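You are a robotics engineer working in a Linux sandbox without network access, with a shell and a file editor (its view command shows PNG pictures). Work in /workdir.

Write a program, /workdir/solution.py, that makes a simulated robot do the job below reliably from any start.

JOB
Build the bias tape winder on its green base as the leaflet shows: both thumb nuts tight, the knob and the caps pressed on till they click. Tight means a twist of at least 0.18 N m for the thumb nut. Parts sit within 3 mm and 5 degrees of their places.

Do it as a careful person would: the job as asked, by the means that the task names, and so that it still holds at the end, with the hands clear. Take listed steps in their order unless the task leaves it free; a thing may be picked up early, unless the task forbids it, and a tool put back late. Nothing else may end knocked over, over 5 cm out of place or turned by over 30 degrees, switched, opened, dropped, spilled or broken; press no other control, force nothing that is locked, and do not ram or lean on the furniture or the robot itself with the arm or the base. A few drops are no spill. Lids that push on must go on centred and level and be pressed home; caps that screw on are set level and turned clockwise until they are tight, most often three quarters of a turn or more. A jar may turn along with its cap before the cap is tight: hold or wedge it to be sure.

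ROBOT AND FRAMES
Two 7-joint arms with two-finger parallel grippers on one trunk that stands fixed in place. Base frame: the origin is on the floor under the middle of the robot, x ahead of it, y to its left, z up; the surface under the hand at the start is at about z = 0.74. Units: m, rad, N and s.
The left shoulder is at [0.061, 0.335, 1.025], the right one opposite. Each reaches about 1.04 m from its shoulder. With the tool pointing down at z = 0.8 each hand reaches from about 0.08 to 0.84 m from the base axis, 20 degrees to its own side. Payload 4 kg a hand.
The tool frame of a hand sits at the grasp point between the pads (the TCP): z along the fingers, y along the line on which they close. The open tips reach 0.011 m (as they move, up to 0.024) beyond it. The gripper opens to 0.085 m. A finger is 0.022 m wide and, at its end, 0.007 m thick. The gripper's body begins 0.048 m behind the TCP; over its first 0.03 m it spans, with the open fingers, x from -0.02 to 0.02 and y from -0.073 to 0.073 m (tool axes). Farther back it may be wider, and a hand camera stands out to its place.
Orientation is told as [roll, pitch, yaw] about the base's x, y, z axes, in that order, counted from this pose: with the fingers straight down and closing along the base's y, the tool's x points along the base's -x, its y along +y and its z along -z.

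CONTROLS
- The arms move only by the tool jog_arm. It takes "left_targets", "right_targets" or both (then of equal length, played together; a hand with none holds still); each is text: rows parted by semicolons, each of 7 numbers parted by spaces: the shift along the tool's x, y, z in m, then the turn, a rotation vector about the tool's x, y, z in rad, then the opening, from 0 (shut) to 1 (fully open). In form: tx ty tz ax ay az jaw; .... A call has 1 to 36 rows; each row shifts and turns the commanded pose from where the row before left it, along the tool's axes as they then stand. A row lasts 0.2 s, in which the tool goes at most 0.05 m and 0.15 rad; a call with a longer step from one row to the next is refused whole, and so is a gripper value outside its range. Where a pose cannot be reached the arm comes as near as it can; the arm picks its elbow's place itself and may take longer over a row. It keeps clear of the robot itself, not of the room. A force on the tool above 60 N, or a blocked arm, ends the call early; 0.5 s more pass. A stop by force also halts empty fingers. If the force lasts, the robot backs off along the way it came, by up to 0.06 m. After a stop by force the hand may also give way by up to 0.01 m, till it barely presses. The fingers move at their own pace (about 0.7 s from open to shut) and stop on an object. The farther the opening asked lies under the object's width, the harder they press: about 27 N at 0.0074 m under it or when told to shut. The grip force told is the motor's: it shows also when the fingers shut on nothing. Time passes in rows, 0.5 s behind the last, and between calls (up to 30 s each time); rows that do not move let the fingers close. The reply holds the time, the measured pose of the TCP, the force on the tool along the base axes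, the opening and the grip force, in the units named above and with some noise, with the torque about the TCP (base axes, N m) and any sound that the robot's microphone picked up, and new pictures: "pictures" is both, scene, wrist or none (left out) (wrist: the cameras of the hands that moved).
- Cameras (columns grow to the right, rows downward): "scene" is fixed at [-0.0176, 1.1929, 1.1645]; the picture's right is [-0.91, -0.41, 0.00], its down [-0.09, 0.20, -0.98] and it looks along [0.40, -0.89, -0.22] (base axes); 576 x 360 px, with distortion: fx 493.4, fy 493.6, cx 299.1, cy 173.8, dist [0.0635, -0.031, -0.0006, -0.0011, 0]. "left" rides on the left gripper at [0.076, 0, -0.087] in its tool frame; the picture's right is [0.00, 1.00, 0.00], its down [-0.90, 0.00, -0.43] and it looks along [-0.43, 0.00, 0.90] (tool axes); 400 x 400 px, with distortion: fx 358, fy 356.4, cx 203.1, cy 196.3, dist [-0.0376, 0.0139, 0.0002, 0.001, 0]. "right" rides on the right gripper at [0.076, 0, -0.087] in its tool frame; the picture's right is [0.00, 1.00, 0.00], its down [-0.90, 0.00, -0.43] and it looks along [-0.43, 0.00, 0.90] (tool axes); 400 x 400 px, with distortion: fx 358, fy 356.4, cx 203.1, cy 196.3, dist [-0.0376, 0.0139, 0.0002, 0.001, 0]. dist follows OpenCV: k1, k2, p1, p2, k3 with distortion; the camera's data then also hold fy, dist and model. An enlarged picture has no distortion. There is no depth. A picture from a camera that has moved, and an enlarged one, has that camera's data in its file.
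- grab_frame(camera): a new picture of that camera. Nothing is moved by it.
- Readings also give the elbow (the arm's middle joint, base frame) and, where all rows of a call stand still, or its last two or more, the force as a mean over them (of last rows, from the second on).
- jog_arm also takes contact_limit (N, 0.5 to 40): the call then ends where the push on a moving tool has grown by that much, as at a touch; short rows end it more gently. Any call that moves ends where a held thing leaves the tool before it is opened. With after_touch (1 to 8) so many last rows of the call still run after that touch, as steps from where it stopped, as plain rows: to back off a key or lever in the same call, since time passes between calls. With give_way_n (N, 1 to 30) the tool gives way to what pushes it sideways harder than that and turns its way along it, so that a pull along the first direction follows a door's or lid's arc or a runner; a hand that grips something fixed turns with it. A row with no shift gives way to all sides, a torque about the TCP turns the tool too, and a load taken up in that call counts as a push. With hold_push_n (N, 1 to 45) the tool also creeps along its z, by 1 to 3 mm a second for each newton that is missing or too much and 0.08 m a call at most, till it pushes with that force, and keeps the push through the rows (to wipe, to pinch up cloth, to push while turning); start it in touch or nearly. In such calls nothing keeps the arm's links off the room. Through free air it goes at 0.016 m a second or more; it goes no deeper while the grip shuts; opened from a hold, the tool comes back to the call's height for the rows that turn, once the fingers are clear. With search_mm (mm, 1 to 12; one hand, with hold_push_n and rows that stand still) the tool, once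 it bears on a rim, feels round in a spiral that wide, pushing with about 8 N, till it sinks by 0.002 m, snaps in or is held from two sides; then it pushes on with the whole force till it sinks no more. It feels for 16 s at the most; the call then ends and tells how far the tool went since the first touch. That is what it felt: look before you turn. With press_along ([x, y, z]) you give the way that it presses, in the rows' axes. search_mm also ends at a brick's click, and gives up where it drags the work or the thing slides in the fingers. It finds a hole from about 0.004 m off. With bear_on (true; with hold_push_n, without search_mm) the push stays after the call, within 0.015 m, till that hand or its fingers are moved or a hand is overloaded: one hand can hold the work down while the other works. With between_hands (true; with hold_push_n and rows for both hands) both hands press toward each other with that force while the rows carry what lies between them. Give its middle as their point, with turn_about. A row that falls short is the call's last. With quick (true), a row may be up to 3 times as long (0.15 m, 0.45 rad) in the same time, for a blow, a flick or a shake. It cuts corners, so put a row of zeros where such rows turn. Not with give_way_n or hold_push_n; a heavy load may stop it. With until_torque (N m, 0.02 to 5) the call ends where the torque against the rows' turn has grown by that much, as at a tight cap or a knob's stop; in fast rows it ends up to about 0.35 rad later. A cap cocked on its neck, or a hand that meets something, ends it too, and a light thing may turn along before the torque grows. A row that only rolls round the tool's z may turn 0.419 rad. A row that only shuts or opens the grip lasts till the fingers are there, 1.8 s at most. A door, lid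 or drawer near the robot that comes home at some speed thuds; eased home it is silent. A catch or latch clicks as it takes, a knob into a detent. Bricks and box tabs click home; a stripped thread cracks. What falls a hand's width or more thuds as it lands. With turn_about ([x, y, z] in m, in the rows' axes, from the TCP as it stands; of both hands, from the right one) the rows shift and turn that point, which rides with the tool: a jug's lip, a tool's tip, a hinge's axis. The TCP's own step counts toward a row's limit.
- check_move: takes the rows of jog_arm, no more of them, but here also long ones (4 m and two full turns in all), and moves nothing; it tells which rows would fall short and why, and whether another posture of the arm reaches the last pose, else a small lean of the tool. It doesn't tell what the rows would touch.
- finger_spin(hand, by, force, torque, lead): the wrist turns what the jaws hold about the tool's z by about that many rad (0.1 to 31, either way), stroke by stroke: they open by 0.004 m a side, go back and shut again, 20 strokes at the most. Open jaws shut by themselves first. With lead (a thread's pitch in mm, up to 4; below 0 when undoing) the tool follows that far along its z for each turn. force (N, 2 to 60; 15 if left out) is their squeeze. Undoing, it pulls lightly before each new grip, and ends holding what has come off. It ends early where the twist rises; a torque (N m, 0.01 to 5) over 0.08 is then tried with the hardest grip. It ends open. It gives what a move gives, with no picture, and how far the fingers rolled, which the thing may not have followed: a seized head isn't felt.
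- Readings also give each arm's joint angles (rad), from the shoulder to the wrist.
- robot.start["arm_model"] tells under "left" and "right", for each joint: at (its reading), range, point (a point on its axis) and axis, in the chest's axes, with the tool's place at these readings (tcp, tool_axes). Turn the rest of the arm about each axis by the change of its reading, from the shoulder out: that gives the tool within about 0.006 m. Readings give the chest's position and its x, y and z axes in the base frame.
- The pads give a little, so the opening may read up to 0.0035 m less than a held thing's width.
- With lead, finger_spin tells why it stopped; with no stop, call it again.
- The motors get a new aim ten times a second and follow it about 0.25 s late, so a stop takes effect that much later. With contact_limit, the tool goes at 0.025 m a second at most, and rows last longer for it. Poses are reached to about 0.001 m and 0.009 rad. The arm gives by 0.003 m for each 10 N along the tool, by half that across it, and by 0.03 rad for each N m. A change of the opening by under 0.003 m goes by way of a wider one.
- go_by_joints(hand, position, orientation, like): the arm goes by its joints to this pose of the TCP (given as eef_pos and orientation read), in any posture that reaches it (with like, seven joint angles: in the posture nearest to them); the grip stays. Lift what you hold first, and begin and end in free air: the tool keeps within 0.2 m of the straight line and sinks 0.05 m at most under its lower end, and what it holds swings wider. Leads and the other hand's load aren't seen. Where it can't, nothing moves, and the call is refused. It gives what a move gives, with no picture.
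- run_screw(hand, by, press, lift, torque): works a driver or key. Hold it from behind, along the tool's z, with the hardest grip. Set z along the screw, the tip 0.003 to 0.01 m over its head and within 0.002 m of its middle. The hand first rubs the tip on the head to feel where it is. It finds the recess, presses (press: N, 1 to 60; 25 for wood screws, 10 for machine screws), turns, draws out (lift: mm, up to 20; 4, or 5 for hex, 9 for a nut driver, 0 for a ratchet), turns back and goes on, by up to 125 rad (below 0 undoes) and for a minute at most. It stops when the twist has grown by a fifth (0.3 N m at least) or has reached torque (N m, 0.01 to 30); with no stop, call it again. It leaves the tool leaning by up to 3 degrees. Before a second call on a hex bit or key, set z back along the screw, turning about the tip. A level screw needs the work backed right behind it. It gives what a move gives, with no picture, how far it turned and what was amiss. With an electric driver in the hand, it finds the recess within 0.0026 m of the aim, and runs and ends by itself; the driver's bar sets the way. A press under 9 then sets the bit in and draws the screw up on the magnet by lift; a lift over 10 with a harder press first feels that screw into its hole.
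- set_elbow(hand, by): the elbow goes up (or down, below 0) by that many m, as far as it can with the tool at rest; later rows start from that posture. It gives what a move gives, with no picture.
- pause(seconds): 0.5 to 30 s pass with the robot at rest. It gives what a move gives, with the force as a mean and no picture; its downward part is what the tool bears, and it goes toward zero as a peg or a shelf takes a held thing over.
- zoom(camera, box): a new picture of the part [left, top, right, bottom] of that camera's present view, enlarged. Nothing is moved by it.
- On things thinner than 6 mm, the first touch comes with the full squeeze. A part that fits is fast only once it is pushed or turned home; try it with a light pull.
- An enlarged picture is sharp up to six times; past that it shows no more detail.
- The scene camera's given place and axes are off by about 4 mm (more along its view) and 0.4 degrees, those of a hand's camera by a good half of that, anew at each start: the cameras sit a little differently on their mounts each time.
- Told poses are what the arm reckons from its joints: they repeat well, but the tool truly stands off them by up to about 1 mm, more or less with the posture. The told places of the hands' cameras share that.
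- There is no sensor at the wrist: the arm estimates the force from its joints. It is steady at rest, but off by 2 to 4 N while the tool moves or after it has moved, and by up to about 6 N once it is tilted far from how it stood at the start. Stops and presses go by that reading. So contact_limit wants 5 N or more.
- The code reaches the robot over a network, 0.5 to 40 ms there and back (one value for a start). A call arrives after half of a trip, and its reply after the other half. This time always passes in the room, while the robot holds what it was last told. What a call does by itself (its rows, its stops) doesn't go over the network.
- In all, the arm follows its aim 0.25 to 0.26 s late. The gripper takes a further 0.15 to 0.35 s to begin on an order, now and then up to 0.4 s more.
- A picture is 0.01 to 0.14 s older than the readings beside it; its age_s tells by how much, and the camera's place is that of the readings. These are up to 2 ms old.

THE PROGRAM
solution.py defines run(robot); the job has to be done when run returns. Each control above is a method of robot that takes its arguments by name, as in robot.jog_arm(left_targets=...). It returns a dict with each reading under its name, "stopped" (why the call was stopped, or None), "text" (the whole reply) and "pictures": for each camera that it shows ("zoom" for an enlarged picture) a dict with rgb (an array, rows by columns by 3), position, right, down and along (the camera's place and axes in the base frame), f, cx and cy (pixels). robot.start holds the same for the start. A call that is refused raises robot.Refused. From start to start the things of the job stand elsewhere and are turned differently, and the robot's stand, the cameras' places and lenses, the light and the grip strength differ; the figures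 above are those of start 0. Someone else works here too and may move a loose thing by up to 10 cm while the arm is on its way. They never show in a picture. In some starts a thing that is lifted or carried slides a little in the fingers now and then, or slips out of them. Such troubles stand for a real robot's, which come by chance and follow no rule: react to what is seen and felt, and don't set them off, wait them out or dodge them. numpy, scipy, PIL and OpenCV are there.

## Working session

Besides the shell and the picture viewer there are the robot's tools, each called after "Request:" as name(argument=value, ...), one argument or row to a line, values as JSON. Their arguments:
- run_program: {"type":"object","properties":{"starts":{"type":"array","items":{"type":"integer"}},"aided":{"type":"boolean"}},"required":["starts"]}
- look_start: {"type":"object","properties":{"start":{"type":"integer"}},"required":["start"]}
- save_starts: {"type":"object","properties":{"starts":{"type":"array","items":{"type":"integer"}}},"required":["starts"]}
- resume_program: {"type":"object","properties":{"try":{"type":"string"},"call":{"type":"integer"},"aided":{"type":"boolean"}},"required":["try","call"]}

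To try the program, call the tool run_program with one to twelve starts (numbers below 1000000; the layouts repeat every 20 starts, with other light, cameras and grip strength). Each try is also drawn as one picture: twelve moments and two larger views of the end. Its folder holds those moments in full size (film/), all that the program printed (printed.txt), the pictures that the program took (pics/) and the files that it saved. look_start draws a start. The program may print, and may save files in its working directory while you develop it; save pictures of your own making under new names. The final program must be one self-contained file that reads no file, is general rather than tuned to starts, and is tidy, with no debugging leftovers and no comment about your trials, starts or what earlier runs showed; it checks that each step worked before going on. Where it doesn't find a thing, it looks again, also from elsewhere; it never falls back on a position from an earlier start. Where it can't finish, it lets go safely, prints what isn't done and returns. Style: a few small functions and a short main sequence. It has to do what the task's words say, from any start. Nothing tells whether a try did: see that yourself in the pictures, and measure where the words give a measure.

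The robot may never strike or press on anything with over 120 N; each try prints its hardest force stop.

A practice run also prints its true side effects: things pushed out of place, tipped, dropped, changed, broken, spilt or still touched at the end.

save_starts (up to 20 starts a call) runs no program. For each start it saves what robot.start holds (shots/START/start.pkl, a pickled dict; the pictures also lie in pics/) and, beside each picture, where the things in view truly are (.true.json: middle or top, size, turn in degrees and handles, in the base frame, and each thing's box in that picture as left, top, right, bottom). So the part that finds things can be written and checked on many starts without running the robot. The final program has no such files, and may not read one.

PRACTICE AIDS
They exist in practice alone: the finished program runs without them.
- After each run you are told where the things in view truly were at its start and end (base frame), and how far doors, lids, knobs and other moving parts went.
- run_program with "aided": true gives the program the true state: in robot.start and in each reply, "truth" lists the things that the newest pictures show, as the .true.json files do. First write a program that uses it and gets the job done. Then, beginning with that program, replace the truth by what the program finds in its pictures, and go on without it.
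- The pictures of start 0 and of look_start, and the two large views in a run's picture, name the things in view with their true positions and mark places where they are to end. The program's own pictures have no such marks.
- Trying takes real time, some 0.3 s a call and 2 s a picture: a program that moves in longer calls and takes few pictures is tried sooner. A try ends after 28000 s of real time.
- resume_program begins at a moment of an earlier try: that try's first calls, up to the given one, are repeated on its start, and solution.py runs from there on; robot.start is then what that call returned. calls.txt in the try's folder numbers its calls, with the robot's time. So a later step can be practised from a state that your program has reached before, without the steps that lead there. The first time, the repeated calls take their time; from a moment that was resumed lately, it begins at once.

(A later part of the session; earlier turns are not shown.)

```bash
cd /workdir && cat src/p3*.py src/p4*.py
```

```text
# ---------------------------------------------------------------- the kit

def tint(bright=(-9, 9), red=(-9, 9), blue=(-9, 9)):
    """The lower and upper limits of a tint."""
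    return tuple(np.array([bright, red, blue], float).T)


def grey(*bright):
    return tint(bright, (-0.28, -0.04), (0.08, 0.45))


@dataclass
class Handle:
    """Where the fingers can hold a part (mm)."""
    width: float
    tip: float             # height of the fingertips over the part's foot
    waist: float = 0       # height at which they can hold it from the side, if they can
    x: float = 0
    ways: int = 24         # from how many sides
    cost: float = 0


@dataclass(eq=False)
class Kind:
    name: str
    tints: list = ()
    handles: list = ()
    topples: tuple = ()    # the tilts at which it can lie once it has fallen over (degrees)
    symmetry: int = 0      # how often in a turn it looks the same; 0 if it is round
    reversible: bool = False  # whether it is the same upside down
    teeth: int = 0
    frail: bool = False    # whether a firm grip would crush it

    def __post_init__(self):
        self.shape = SHAPES[self.name]


BASE = Kind("base", [tint(red=(-9, -0.28), blue=(0, 0.35))], symmetry=1)
FURNITURE = Kind("furniture")  # beyond the two ends of the table
LEAFLET = Kind("leaflet", [grey(0.1, 9)])
PLATE = Kind("bridge plate", [grey(-0.3, 9)], [Handle(38, 1.5, x=x, ways=2, cost=abs(x) / 20) for x in (0, -20, 20, -40)],
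             symmetry=1, reversible=True)
UPPER_FLANGE = Kind("upper reel flange", [grey(0, 9)], [Handle(22, 5.5)])
LOWER_FLANGE = Kind("lower reel flange", [tint(red=(0.2, 9), blue=(-9, 0.08))], [Handle(32.8, 5.5)], symmetry=4)
LARGE_GEAR = Kind("large gear", [grey(-0.3, 9)], [Handle(23.8, 16, 27)], symmetry=4, teeth=28)
IDLER = Kind("idler gear", [tint(red=(-9, -0.25), blue=(0.38, 9))], [Handle(23.8, 12.5)], symmetry=22, teeth=22)
SMALL_GEAR = Kind("small gear", [tint(red=(-0.2, 0.2), blue=(-9, -0.25))], [Handle(23.8, 22, 27)], (110,), symmetry=4, teeth=12)
CRANK = Kind("crank arm", [grey(-9, 0.1)], [Handle(34, 2, ways=2), Handle(8, 16, 29, CRANK_PIN[0], cost=2)], (90, -90), symmetry=1)
NUT = Kind("thumb nut", [tint(red=(-9, 0.18), blue=(-9, -0.18)), tint((0.33, 9))], [Handle(27.6, 3, 9.5)], (90, 180))
CORE = Kind("reel core", [tint((-9, dark), (-0.08, 0.12), (-0.15, 0.12)) for dark in (-0.2, -0.4, -0.6)],
            [Handle(40.6, 6, 12.5)], (90,), reversible=True, frail=True)
KNOB = Kind("knob", [tint(red=(0.08, 0.3), blue=(-0.25, 0.12))], [Handle(22.4, 8, 19)], (87, 180))
PILLAR = Kind("bridge pillar", [tint((-9, -0.45), (-0.28, -0.02), (0.06, 0.45))], [Handle(18, 6, 16.5)], (90,), reversible=True)
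ROLLER = Kind("guide roller", [tint(red=(-0.1, 9), blue=(0.42, 9))], [Handle(18, 2, 16)], (90,), reversible=True)
CAP = Kind("cap", [tint(red=(0.25, 9), blue=(0.12, 9))], [Handle(21.8, 3, 7)], (90, 180))
COLLAR = Kind("thrust collar", [grey(-0.8, 9)], [Handle(20, 2, 5)], (90,), reversible=True)

# The surest to tell come first: what has been found is blotted out before the next kind is looked for.
BIG_KINDS = PLATE, UPPER_FLANGE, LOWER_FLANGE, LARGE_GEAR
SMALL_KINDS = IDLER, CRANK, NUT, SMALL_GEAR, CORE, KNOB, PILLAR, ROLLER, CAP, COLLAR


@dataclass(eq=False)
class Seat:
    """A part's place on the base (mm)."""
    kind: Kind
    at: tuple              # None for the pin of the crank
    foot: float
    gates: tuple           # the tops of the pins that the part goes over
    yaw: float = 0
    driver: Kind = None    # the part that it has to be in step with,
    ratio: float = 1       # and how far it turns with that


SEATS = [
    *[Seat(COLLAR, at, 0, (top,)) for at, top in zip(SHAFTS, SHAFT_TOPS)],
    Seat(LARGE_GEAR, SHAFTS[0], 10, SHAFT_TOPS[:1]),
    Seat(IDLER, SHAFTS[1], 10, SHAFT_TOPS[1:2], TURN / 44, LARGE_GEAR, -28 / 22),
    Seat(SMALL_GEAR, SHAFTS[2], 10, SHAFT_TOPS[2:], 0, IDLER, -22 / 12),
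    *[Seat(PILLAR, at, 0, (STUD_TOP,)) for at in STUDS],
    Seat(PLATE, (0, 0), 33, (SHAFT_TOPS[2], STUD_TOP)),
    *[Seat(NUT, at, 41, (STUD_TOP,)) for at in STUDS],
    Seat(ROLLER, POST, 41, (POST_TOP,)),
    Seat(CRANK, SHAFTS[0], 43, SHAFT_TOPS[:1], driver=LARGE_GEAR),
    Seat(LOWER_FLANGE, SHAFTS[2], 43, SHAFT_TOPS[2:], driver=SMALL_GEAR),
    Seat(KNOB, None, 56.5, (76,), driver=CRANK),
    Seat(CORE, SHAFTS[2], 46.5, SHAFT_TOPS[2:]),
    Seat(UPPER_FLANGE, SHAFTS[2], 71.5, SHAFT_TOPS[2:]),
    Seat(CAP, SHAFTS[0], 57, SHAFT_TOPS[:1]),
    Seat(CAP, SHAFTS[2], 89, SHAFT_TOPS[2:]),
]


@dataclass(eq=False)
class Thing:
    kind: Kind
    place: np.ndarray
    seat: Seat = None      # where it has been mounted

    @property
    def middle(self):
        return apply(self.place, self.kind.shape.middle)

    @property
    def cloud(self):
        return apply(self.place, self.kind.shape.cloud)


# ---------------------------------------------------------------- finding things in pictures

TABLE_TOP = (-0.448, -0.197), (0.464, 0.42)  # two corners, in the axes of the base that is screwed to it


def unexplained(view, kit, things):
    """The mask of the pixels that show the table top, or something on it that is none of the things."""
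    pixels = np.dstack(np.meshgrid(*map(np.arange, view.rgb.shape[1::-1])))
    area = cv2.inRange(apply(inv(kit), view.on_level(pixels, TABLE_Z))[..., :2], *TABLE_TOP) // 255
    for thing in things:
        for loft in thing.kind.shape.lofts if thing.kind is not FURNITURE else ():
            outline = cv2.convexHull(view.pixels(apply(thing.place, loft.rings.reshape(-1, 3))).astype(np.int32))
            cv2.polylines(cv2.fillConvexPoly(area, outline, 0), [outline], True, 0, 3)
    return area


def tinted(view, kind, area=1):
    """For each tint of the kind, the mask of the pixels in the area that have it."""
    return [cv2.morphologyEx(cv2.inRange(view.tints, low, high) * area, cv2.MORPH_OPEN, np.ones((3, 3)))
            for low, high in kind.tints]


def stray_edges(view, kit, things):
    """The mask of the edges over the table that belong to none of the things."""
    area = unexplained(view, kit, [thing for thing in things if thing.kind is LEAFLET])
    for thing in things:
        for pixel in view.pixels(view.edges(thing.kind.shape, thing.place)[0]) if thing.kind is not LEAFLET else ():
            cv2.circle(area, np.rint(pixel).astype(int), 4, 0, -1)
    return cv2.morphologyEx(area * (norm(view.grain(0), axis=2) > 60), cv2.MORPH_CLOSE, np.ones((7, 7)))


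def patches(view, masks, z):
    """The outlines of the patches in the masks, on the level z."""
    return [view.on_level(outline[:, 0], z) for mask in masks
            for outline in cv2.findContours(mask, cv2.RETR_EXTERNAL, cv2.CHAIN_APPROX_NONE)[0] if len(outline) > 25]


def spins(kind, place):
    """The pose turned about the thing's middle, in fine steps till it looks the same again."""
    period = TURN / kind.symmetry if kind.symmetry else 0
    count = int(period * kind.shape.size[0] / (10 * MM))
    middle = pose(*kind.shape.middle)
    return [place @ middle @ pose(yaw=step * period / (2 * count + 1)) @ inv(middle) for step in range(-count, count + 1)]


def lying(kind, middle, tilt):
    """The poses of a part with its middle at a point, at one tilt and turned every way."""
    count = 37 if kind.symmetry or tilt % 180 else 1
    return [pose(*middle, np.radians(tilt), 0, step * TURN / count) @ pose(*-kind.shape.middle) for step in range(count)]


def propped(place, reach):
    """The poses near this one in which a long thing may rest on others."""
    return [raised(place @ pose(pitch=slope * 5 * reach, yaw=flip), up * reach)
            for slope in range(-2, 3) for flip in (0, np.pi) for up in range(-1, 3)]


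def set_on(shape, place, level=TABLE_Z):
    """The pose raised or lowered till the shape rests on the level."""
    return raised(place, level - apply(place, shape.corners)[:, 2].min())


def guesses_from(patch, kind, level, topples):
    """The poses in which a thing of this kind could make the patch. A long thing may show one end only."""
    shape = kind.shape
    (x, y), sides, angle = cv2.minAreaRect(patch[:, :2].astype(np.float32))
    narrowest = shape.size.min() if topples else shape.size[1]
    if not (0.4 * shape.size[0] < max(sides) < 2.2 * shape.radius + 0.012 and 0.55 * narrowest < min(sides)):
        return []
    from_middle = pose(*-shape.middle[:2])
    if shape.radius < 0.1:
        toppled = [set_on(shape, place, level) for tilt in topples for place in lying(kind, (x, y, 0), tilt)]
        return spins(kind, pose(x, y, level) @ from_middle) + toppled
    yaw, slack = np.radians(angle + 90 * (sides[1] > sides[0])), (shape.size[0] - max(sides)) / 2
    return [pose(x, y, level, yaw=yaw + flip + twist) @ pose(end * slack) @ from_middle
            for flip in (0, np.pi) for end in (-1, 1) for twist in (-0.02, 0, 0.02)]


def in_phase(view, kind, place):
    """The pose of a gear, turned by whole teeth so that its square hub agrees with the view too."""
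    if kind.teeth <= kind.symmetry:
        return place
    most = kind.teeth // kind.symmetry // 2
    phases = [place @ pose(yaw=tooth * TURN / kind.teeth) for tooth in range(-most, most + 1)]
    return search(view, SHAPES["square hub"], phases, 0)


def spot(view, kind, masks, level=TABLE_Z, topples=()):
    """Where the masks may cover a thing of this kind: pairs of agreement and pose."""
    for patch in patches(view, masks, level + kind.shape.body[:, 2].mean()):
        guesses = guesses_from(patch, kind, level, topples)
        if guesses:
            place = fit([view], kind.shape, search(view, kind.shape, guesses, 10 * MM, 1.1 * MM), spans=(1.2, 0.7))
            yield view.agreement(kind.shape, place), place


def locate(views, part):
    """The pose of a part, however it lies, from close pictures taken from several sides."""
    shape, middle, found = part.kind.shape, pose(*part.kind.shape.middle), []
    for tilt in (0, *part.kind.topples):
        place = part.place
        for reach in (25 * MM, 8 * MM):
            guesses = lying(part.kind, apply(place, shape.middle), tilt) if shape.radius < 0.1 else propped(place, reach)
            place = triangulate(views, shape, guesses, reach)
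        found.append((1.1, fit(views, shape, place, ON_ANY_LEVEL)))
        for step in (8, 6, 5, 4, 3, 2):
            turns = np.r_[np.zeros((1, 3)), np.eye(3), -np.eye(3)] * step * MM / shape.radius
            place = triangulate(views, shape, [place @ nudged(middle, turn=turn) @ inv(middle) for turn in turns], 8 * MM)
        if part.kind.reversible and place[2, 2] < 0:
            place = place @ middle @ pose(roll=np.pi) @ inv(middle)
        found.append((1, fit(views, shape, place, ANYHOW, FROM_AFAR)))
    return max(found, key=lambda pair: pair[0] * sum(view.support(shape, pair[1])[0] for view in views))[1]


def missing(kind, things):
    return sum(seat.kind is kind for seat in SEATS) - sum(thing.kind is kind for thing in things)


def clashes(part, things):
    """Whether the part would share its room with one of the things."""
    body = apply(part.place, part.kind.shape.body)
    return any(thing.kind.shape.holds(apply(inv(thing.place), body)).mean() > 0.15 for thing in things)


def fallen(kind, place, things):
    """The pose in which a part would end if it sank straight down, onto one of the things or the table."""
    lowest = set_on(kind.shape, place)
    for height in np.arange(0.11, 0, -0.004):
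        if clashes(Thing(kind, raised(lowest, height - 0.008)), things):
            return raised(lowest, height)
    return lowest


def find_parts(views, kind, kit, things):
    """Adds to the things the parts of this kind that stand upright in the views."""
    found = [pair for view in views for pair in spot(view, kind, tinted(view, kind, unexplained(view, kit, things)))]
    for agreement, place in sorted(found, key=lambda pair: -pair[0]):
        twin = any(thing.kind is kind and apart(thing.place, place) < kind.shape.size[0] for thing in things)
        if missing(kind, things) and agreement > 0.28 and not twin:
            things.append(Thing(kind, place))


def sightings(view, kind, things):
    """Where the view may show a missing part, on the table or on top of other things, the likeliest first."""
    kit, alike = things[0].place, [thing for thing in things if thing.kind in (kind, LEAFLET)]
    masks = [tinted(view, kind, unexplained(view, kit, known)) for known in (things, things[1:], alike)]
    low = spot(view, kind, sum(masks, [stray_edges(view, kit, things)]), TABLE_Z, kind.topples)
    high = [(agreement, place) for agreement, place in spot(view, kind, masks[-1], BASE_Z + 0.04, kind.topples)
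            if room(BASE.shape.box, kit, [place[:3, 3]]) < 0.01]
    likely = []
    for agreement, place in sorted([*low, *high], key=lambda pair: -pair[0]):
        if agreement > 0.2 and not clashes(Thing(kind, place), likely):
            likely.append(Thing(kind, place))
    return likely


def front_edge(points, yaw):
    """How well points of an outline make a straight edge with few of them in front, and the pose of its middle."""
    x, y, z = apply(pose(yaw=-yaw), points).T
    depths = np.sort(y)
    scores = np.searchsorted(depths, depths + 5 * MM) - 1.5 * np.arange(len(depths))
    depth = depths[scores.argmax()] + 2.5 * MM
    along = x[np.abs(y - depth) < 12 * MM]
    return scores.max(), pose(yaw=yaw) @ pose((along.min() + along.max()) / 2, depth, z[0])


def find_leaflet(views, kit, things):
    """Adds the leaflet to the things: its foot is the front edge of the large white patches behind the base."""
    white = [patch for view in views for patch in patches(view, tinted(view, LEAFLET, unexplained(view, kit, things)), TABLE_Z)
             if cv2.contourArea(patch[:, :2].astype(np.float32)) > 0.027 ** 2 and patch[:, 0].min() > kit[0, 3] + 0.1]
    if white:
        edges = [front_edge(np.concatenate(white), yaw_of(kit) + yaw) for yaw in np.arange(-0.3, 0.3, 0.005)]
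        things.append(Thing(LEAFLET, max(edges, key=lambda pair: pair[0])[1]))


def identify(views, kit, things):
    for kind in BIG_KINDS:
        find_parts(views, kind, kit, things)
    find_leaflet(views, kit, things)
    for kind in SMALL_KINDS:
        find_parts(views, kind, kit, things)
```

```bash
cd /workdir && cat src/p5*.py src/p6*.py
```

```text
# ---------------------------------------------------------------- arms
# A hand's pose has its z up along the fingers and its x away from the camera.

FULL_GAP = 0.085
TRAVEL_Z = 0.935
TO_TOOL = np.array([-1, 1, -1, -1, 1, -1])
UPPER_ARM, FOREARM, WRIST = 0.421, 0.314, (0, 0, 0.31)
EASY_JOINTS = np.array([(-2, 2), (0, 1.9), (-1, 1), (0.35, 2.42), (-1.9, 1.9), (0.15, 1.98), (-2.75, 2.75)])
STILL = np.zeros(6)


def tip_depth(gap):
    """How far the fingertips reach beyond the TCP."""
    return 0.024 - 0.013 * (max(gap, 0) / FULL_GAP) ** 2.2


def finger_boxes(gap):
    """The limits in x, y and z (mm) of boxes round the fingers."""
    inner, tip = gap / 2 / MM, -tip_depth(gap) / MM
    return [((-width, width), np.sort(side * (inner + np.array(across))), tip + np.array(up)) for side in (-1, 1)
            for width, across, up in ((11.5, (0, 8), (-0.5, 38)), (12, (3, 16), (14, 40)), (19, (5, 32), (34, 75)))]


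class Arm:
    """One arm, with the pose that it was last told to take (aim) and its last readings."""

    def __init__(self, robot, name):
        self.robot, self.name, self.side = robot, name, 1 if name == "left" else -1
        self.shoulder = np.array([0.061, 0.335 * self.side, 1.025])
        self.sounds = []
        self.note(robot.start)
        self.lose_aim()
        self.opening = min(self.gap, FULL_GAP)
        self.lens = lens = (robot.start["pictures"].get(name) or robot.grab_frame(camera=name)["pictures"][name])
        axes = Rotation.from_matrix(np.c_[lens["right"], lens["down"], lens["along"]])
        self.camera, self.mount = inv(self.pose) @ pose(*lens["position"], *axes.as_euler("xyz")), np.eye(4)
        self.park = self.from_polar(0.42, 0.55 * self.side, 1.03, 0, 0, 0)
        self.kit = None    # the pose of the base as this arm measures it
        self.held = None   # the pose of a part in the hand
        self.misses = []   # the poses in which the hand has gone for a part and not got it
        self.fence = 1.0   # the x beyond which the hand must not swing or turn

    @property
    def parked(self):
        return apart(self.pose, self.park) < 0.02

    def note(self, reply):
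        self.reply = reply
        self.pose = pose(*reply[f"{self.name}_eef_pos"], *reply[f"{self.name}_orientation"])
        self.gap = reply[f"{self.name}_finger_gap"]
        self.grip_force = reply[f"{self.name}_finger_force"]
        self.joints = np.array(reply[f"{self.name}_joint angles"])
        self.sounds += re.findall(r"\w+", " ".join(re.findall("heard:(.*)", reply["text"])))
        return reply

    def lose_aim(self):
        self.aim, self.rests = self.pose, 0

    def track_aim(self):
        """At rest in free air the pose scatters round the aim, so its running mean tells the aim."""
        self.rests = min(self.rests + 1, 5) if apart(self.pose, self.aim) < 2.5 * MM else 1
        self.aim = nudged(self.aim, (self.pose - self.aim)[:3, 3] / self.rests,
                          turn_of(self.pose @ inv(self.aim)) / self.rests)

    def posture(self, hand):
        """The joint angles for a pose of the hand, with the elbow on top."""
        x, y, z = apply(hand, WRIST) - self.shoulder
        bend = np.arccos(np.clip((x * x + y * y + z * z - UPPER_ARM ** 2 - FOREARM ** 2) / (2 * UPPER_ARM * FOREARM), -1, 1))
        lift = np.arctan2(np.hypot(x, y), z) - np.arctan2(FOREARM * np.sin(bend), UPPER_ARM + FOREARM * np.cos(bend))
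        bearing = np.arctan2(y, x)
        wrist = inv(pose(pitch=lift + bend, yaw=bearing)) @ hand @ pose(roll=np.pi)
        return np.array([-self.side * bearing, lift, 0, bend, self.side * np.arctan2(wrist[1, 2], wrist[0, 2]),
                         tilt_of(wrist), self.side * np.arctan2(wrist[2, 1], -wrist[2, 0])])

    def strain(self, hand):
        """Near 0 for an easy pose, over 1 for one that is out of reach."""
        return np.sum(((self.posture(hand) - EASY_JOINTS.mean(1)) / np.ptp(EASY_JOINTS, axis=1) * 2) ** 8)

    def cramped(self, hand):
        """Whether the wrist would come too near the trunk or the other arm in its parking pose."""
        x, y, _ = apply(hand, WRIST)
        return x < 0.2 or 0.52 * x + 0.85 * self.side * y < -0.05

    def easiest(self, hands):
        """Of poses listed by their lean, the one that is easy to reach, with little lean and this side of the fence."""
        def cost(lean):
            return self.strain(aloft(hands[lean])) + 3 * abs(lean) + 50 * max(0, hands[lean][0, 3] - self.fence)

        return hands[min(hands, key=cost)]

    def polar(self, hand):
        """The wrist's radius and bearing from the shoulder; the hand's height, roll, pitch and turn from mid-range."""
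        x, y, _ = apply(hand, WRIST) - self.shoulder
        roll, pitch, yaw = Rotation.from_matrix(hand[:3, :3]).as_euler("xyz")
        return np.array([np.hypot(x, y), np.arctan2(y, x), hand[2, 3], roll, pitch, wrapped(yaw - np.arctan2(y, x) - np.pi)])

    def from_polar(self, radius, bearing, z, roll, pitch, twist):
        hand = pose(roll=roll, pitch=pitch, yaw=twist + bearing + np.pi)
        x, y, _ = self.shoulder - apply(hand, WRIST)
        return nudged(hand, (x + radius * np.cos(bearing), y + radius * np.sin(bearing), z))

    def arc(self, source, target, step, turn=0.14):
        """The poses, a row apart, on an arc round the shoulder from the source to the target."""
        start, end = self.polar(source), self.polar(target)
        change = end - start
        angle = norm(change[3:5]) + abs(change[1] + change[5])
        length = norm([change[0], change[1] * max(start[0], end[0]), change[2]])
        length += norm(WRIST) * (norm(change[3:5]) + abs(change[1] + change[5]) * max(norm(start[3:5]), norm(end[3:5])))
        return [self.from_polar(*p) for p in np.linspace(start, end, int(max(length / step, angle / turn)) + 2)[1:]]

    def swing(self, source, target, step, bulk=0.0):
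        """Likewise, but drawn back so that a load of that radius stays this side of the fence."""
        def drawn_back(hand):
            return nudged(hand, (min(0, self.fence - bulk - hand[0, 3]), 0, 0))

        return [*self.arc(source, drawn_back(source), step), *map(drawn_back, self.arc(source, target, step, 0.13))]

    def rows(self, targets, step):
        way = [self.aim]
        for target in targets:
            way += self.arc(way[-1], target, step)
        moves = [inv(a) @ b for a, b in zip(way, way[1:]) if not np.allclose(a, b)]
        return [np.r_[move[:3, 3], turn_of(move)] * TO_TOOL for move in moves]

    def jog(self, rows, **options):
        """Plays rows; tells whether they ran to their end."""
        for first in range(0, len(rows), 36):
            text = "; ".join(" ".join(f"{value:.6f}" for value in (*row, self.opening / FULL_GAP))
                             for row in rows[first:first + 36])
            reply = self.note(self.robot.jog_arm(**{f"{self.name}_targets": text}, **options))
            if reply["stopped"] or "out of reach" in reply["text"]:
                self.lose_aim()
                if self.held is not None and "left the tool" in reply["text"]:
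                    raise Lost(f"a part has slipped out of the {self.name} hand")
                return False
        return True

    def move(self, *targets, step=0.045, rest=0, **options):
        """Moves through the targets; tells whether nothing stopped the hand."""
        done = self.jog(self.rows(targets, step) + [STILL] * rest, **options)
        if done:
            self.aim = targets[-1]
            if rest > 1:
                self.track_aim()
        return done

    def sink(self, z, force):
        """Goes slowly down to the height z, for as long as the force gets the hand any farther."""
        before = np.inf
        while z + 1.5 * MM < self.pose[2, 3] < before - 1.5 * MM:
            before, start, rests = self.pose[2, 3], self.aim, self.rests
            if not self.move(at_height(start, z), step=0.002, contact_limit=force) and "row's line" in self.reply["text"]:
                self.aim, self.rests = at_height(start, self.pose[2, 3]), min(rests, 1)

    def unwind(self, hand):
        """Goes by the joints to a pose in free air, into the posture with the elbow on top."""
        try:
            self.note(self.robot.go_by_joints(hand=self.name, position=hand[:3, 3].tolist(), like=self.posture(hand).tolist(),
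                                              orientation=Rotation.from_matrix(hand[:3, :3]).as_euler("xyz").tolist()))
        except self.robot.Refused as refusal:
            raise Trouble(f"the {self.name} hand cannot get there: {refusal}") from None
        self.lose_aim()

    def travel(self, hand, gap=None, bulk=0.0):
        """Goes up to the travelling height, across, and down to the pose; the fingers go to gap on the way."""
        if self.aim[2, 3] < TRAVEL_Z - MM:
            self.expect(self.move(aloft(self.aim), step=0.035))
        self.opening = self.opening if gap is None else gap
        way = self.swing(self.aim, aloft(hand), 0.044, bulk)
        arrived = self.move(*way)
        self.expect(not self.reply["stopped"])
        if not arrived or np.abs(self.joints - self.posture(way[-1]))[:5].max() > 1.7:
            self.unwind(aloft(way[-1], TRAVEL_Z + 0.03))
        self.expect(self.move(aloft(hand), hand, step=0.03, rest=2))

    def expect(self, arrived):
        if not arrived:
            raise Trouble(f"the {self.name} hand was stopped on its way")

    def set_opening(self, gap):
        self.opening = np.clip(gap, 0, FULL_GAP)
        self.jog([STILL] * 2)

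    def look(self, point=None, radius=1.0, screens=()):
        """An enlarged picture of the ball round point, or the whole picture."""
        lens, corner, half = self.lens, (0, 0), 200
        if point is not None:
            x, y, z = apply(inv(self.pose @ self.camera @ self.mount), point)
            half = int(np.clip(radius * lens["f"] / z, 50, 200))
            corner = np.clip(np.array([x, y]) / z * lens["f"] + (lens["cx"], lens["cy"]) - half, 0, 400 - 2 * half)
        left, top = map(int, corner)
        reply = self.robot.zoom(camera=self.name, box=[left, top, left + 2 * half, top + 2 * half])
        fingers = Shape(*[block(*box) for box in finger_boxes(self.gap)])
        return View(reply["pictures"]["zoom"], self.pose @ self.camera, self.mount, [(fingers, self.pose), *screens])


def aloft(hand, z=TRAVEL_Z):
    return at_height(hand, max(z, hand[2, 3]))


# ---------------------------------------------------------------- choosing grips

PALM = 0.048          # from the TCP
FINGER_ROOM = 0.011   # how much wider than a part the fingers open
ROOMY = 2             # the effort up to which a hand has room to spare
FAIR = 6              # the cost up to which a plan is good enough to look no further
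HOPELESS = 9          # the cost from which a plan is not worth trying
BODY_BOXES = [((-21, 21), (-45, 45), (48, 80)), ((-40, 40), (-45, 45), (78, 150)), ((-70, 70), (-70, 70), (150, 360)),
              ((-98, -20), (-22, 22), (68, 150))]
BODY_CORNERS = np.array([corner for box in BODY_BOXES for corner in product(*box)]) * MM


@dataclass(eq=False)
class Plan:
    cost: float
    arm: Arm
    part: Thing
    width: float
    grip: np.ndarray      # the pose of the hand in the part's axes
    goal: np.ndarray      # the pose of the part in the base's axes
    drop: float           # how far over the goal the part is let go


@cache
def every_way(count=24):
    return [pose(yaw=way * TURN / count) for way in range(count)]


def top_grips(kind, leans=(0, -0.2, 0.2, -0.4, 0.4, 0.6)):
    """The cost, the width and the pose of the hand in the part's axes for each way to hold it from above."""
    for handle, lean in product(kind.handles, leans):
        tips = pose(handle.x * MM, 0, (handle.tip + 11 * abs(np.sin(lean))) * MM)
        hand = pose(pitch=lean) @ pose(z=tip_depth(handle.width * MM))
        for way in every_way(handle.ways):
            yield handle.cost + 4 * abs(lean), handle.width * MM, tips @ way @ hand


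def side_grips(kind):
    """Likewise for the ways to hold it by its waist, from any side."""
    handle = kind.handles[-1]
    waist = pose(handle.x * MM, 0, handle.waist * MM)
    for lean, across in product(np.arange(-2.8, 2.85, 0.1), (-6, -3, 0, 3, 6)) if handle.waist else ():
        hand = pose(pitch=lean) @ pose(across * MM, 0, tip_depth(handle.width * MM) - 3 * MM)
        for way in every_way():
            yield 2 + abs(across) / 6, handle.width * MM, waist @ way @ hand


def pinches(part):
    """Likewise for the ways to pinch it from straight above, however it lies, across its centre of mass."""
    shape = part.kind.shape
    centre = pose(*apply(part.place, shape.body.mean(0)), yaw=yaw_of(part.place))
    for way in every_way():
        points = apply(inv(centre @ way) @ part.place, np.r_[shape.corners, shape.cloud])
        tip = max(points[:, 2].min() + 2 * MM, points[:, 2].max() - 40 * MM)
        points = points[(np.abs(points[:, 0]) < 11 * MM) & (points[:, 2] > tip)]
        if len(points):
            left, right = (points[y > y.max() - 0.7 * MM].mean(0) for y in (points[:, 1], -points[:, 1]))
            width, slant = (left - right)[1], np.arccos(unit(left - right)[1])
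            if width < FULL_GAP - FINGER_ROOM and slant < 0.6:
                yield 3 + 4 * slant, width, inv(part.place) @ centre @ way @ pose(0, (left + right)[1] / 2, tip + tip_depth(width))


@cache
def hand_boxes(gap):
    return np.array(finger_boxes(gap) + BODY_BOXES) * MM


def room(boxes, place, cloud):
    """How far the boxes, in this pose, keep from the cloud of points."""
    local = apply(inv(place), cloud)
    local = local[np.all(np.abs(local) < np.abs(boxes).max((0, 2)) + 0.03, axis=1)][:, None]
    return np.maximum(boxes[..., 0] - local, local - boxes[..., 1]).max(2).min(initial=1)


def effort_among(things, part):
    """A function that tells how hard it is for an arm to have its hand in a pose among the things round the part."""
    clouds, known = [thing.cloud for thing in things if thing is not part], {}

    def effort(arm, hand, gap):
        strain = max(arm.strain(hand), arm.strain(aloft(hand)))
        if strain > 1.2 or arm.cramped(hand):
            return np.inf
        key = (hand.round(4) + 0).tobytes(), gap
        if key not in known:
            over_table = apply(hand, BODY_CORNERS)[:, 2].min() - TABLE_Z - 0.012
            rooms = np.array([over_table] + [room(hand_boxes(gap), hand, cloud) for cloud in clouds])
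            known[key] = 3 * np.exp(-rooms / (3 * MM)).sum()
        return strain + known[key] + 0.1 * arm.parked

    return effort


def overhang(kind, place, grip, width):
    """How far the fingertips reach below the part; infinite where the hand would lie too flat."""
    hand = place @ grip
    if hand[2, 2] < 0.3 or abs(hand[2, 1]) > 0.25:
        return np.inf
    tips = apply(hand, list(product((-0.011, 0.011), (-width / 2, width / 2), [-tip_depth(width)])))
    return max(0, apply(place, kind.shape.corners)[:, 2].min() - tips[:, 2].min() + 0.9 * MM)


def repeats(arm, hand):
    """How often the hand has failed to get a part in much this pose."""
    return sum(apart(hand, other) < 0.015 and abs(hand[:3, 1] @ other[:3, 1]) > 0.8 for other in arm.misses)


def ways_to_pick(arms, effort, part, grips, most=HOPELESS):
    """The cost, the arm, the width and the grip of each way to pick the part up with at most so much effort, best first."""
    ways = []
    for cost, width, grip in grips:
        if not overhang(part.kind, part.place, grip, width) and room(hand_boxes(width + 4 * MM), grip, part.kind.shape.cloud) > 0:
            efforts = {arm: effort(arm, part.place @ grip, width + FINGER_ROOM) + repeats(arm, part.place @ grip) for arm in arms}
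            ways += [(cost + efforts[arm], arm, width, grip) for arm in arms if efforts[arm] < most]
    return sorted(ways, key=lambda way: way[0])


def best_plan(kit, effort, part, picks, goals, pin=0.0):
    """The easiest way for one hand to take the part to one of the goals, or None.

    The palm has to stay over a pin that stands so high in the goal.
    """
    limit, best = HOPELESS, None
    for cost, arm, width, grip in picks:
        for goal in goals if cost < limit else ():
            below = overhang(part.kind, goal, grip, width)
            if below < 8 * MM:
                drop = max(below, pin + 4 * MM - (goal @ grip - goal)[2, 3] - PALM)
                hand = raised(kit @ goal @ grip, drop)
                twist = abs(arm.polar(hand) - arm.polar(part.place @ grip))[5]
                total = cost + effort(arm, hand, width + FINGER_ROOM) + below / (3 * MM) + twist / 20
                if total < limit:
                    limit, best = total, Plan(total, arm, part, width, grip, goal, drop)
    return best


def plan_to_seat(arms, things, part, seat, goal):
    effort = effort_among(things, part)
    picks = ways_to_pick(arms, effort, part, top_grips(part.kind))
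    goals = [goal @ way for way in every_way(part.kind.symmetry or 24)]
    return best_plan(things[0].place, effort, part, picks, goals, 0 if seat.kind is PLATE else (seat.gates[0] - seat.foot) * MM)


def free_spots(things, part, turns):
    """For each free spot on the table, the roomy and near ones first, the goals in which the part fits there."""
    shape, back = part.kind.shape, inv(things[0].place)
    cloud = apply(back, np.concatenate([thing.cloud for thing in things if thing is not part]))
    spots = [(x, y) for x in np.arange(-0.35, 0.36, 0.05) for y in (-0.115, -0.06, 0, 0.06, 0.115, 0.16, 0.2)
             if abs(x) > 0.17 or abs(y) > 0.1]
    rooms = {spot: min(norm(cloud[:, :2] - spot, axis=1).min(), 0.065) for spot in spots}
    for spot in sorted(spots, key=lambda spot: norm(apply(back, part.middle)[:2] - spot) - 5 * rooms[spot]):
        goals = [set_on(shape, pose(*spot) @ turn @ pose(*-shape.middle), TABLE_Z - BASE_Z) for turn in turns]
        goals = [goal for goal in goals
                 if room(shape.box, goal, cloud) > 0.012 and apply(goal, shape.cloud)[:, 1].min() > TABLE_TOP[0][1]]
        if goals:
            yield goals


def stands_up(arms, kit, effort, kind, goal):
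    """Whether a part that lies in the goal is easy to stand up on the spot."""
    part = Thing(kind, kit @ goal)
    picks = ways_to_pick(arms, effort, part, side_grips(kind), ROOMY)
    plan = best_plan(kit, effort, part, picks, [pose(*goal[:2, 3], TABLE_Z - BASE_Z) @ way for way in every_way(12)])
    return plan and plan.cost < FAIR - 1


def plan_detour(arms, things, part):
    """A way to stand the part on a free spot; else to lay it there so that it can be stood up next; else just to move it."""
    kind, kit, effort = part.kind, things[0].place, effort_among(things, part)
    grips = [*top_grips(kind, (0, -0.3, 0.3, 0.6, 0.8)), *side_grips(kind), *pinches(part)]
    stood = [pose(roll=roll) @ way for roll in (0, np.pi)[:1 + kind.reversible] for way in every_way()]
    laid = [way @ pose(roll=np.radians(tilt)) for tilt in kind.topples if tilt % 180 for way in every_way(8)]
    moved = [way @ nudged(part.place, -part.place[:3, 3]) for way in every_way()]
    for most, turns in (ROOMY, stood), (ROOMY, laid or moved), (HOPELESS, stood), (HOPELESS, laid), (HOPELESS, moved):
        picks = ways_to_pick(arms, effort, part, grips, most)
        for goals in islice(free_spots(things, part, turns), 0, 48, 2) if picks else ():
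            if turns is laid:
                goals = [goal @ way for goal in goals if stands_up(arms, kit, effort, kind, goal)
                         for way in every_way(kind.symmetry or 24)]
            plan = best_plan(kit, effort, part, picks, goals)
            if plan and (plan.cost < FAIR or most > ROOMY):
                return plan
    return None
```

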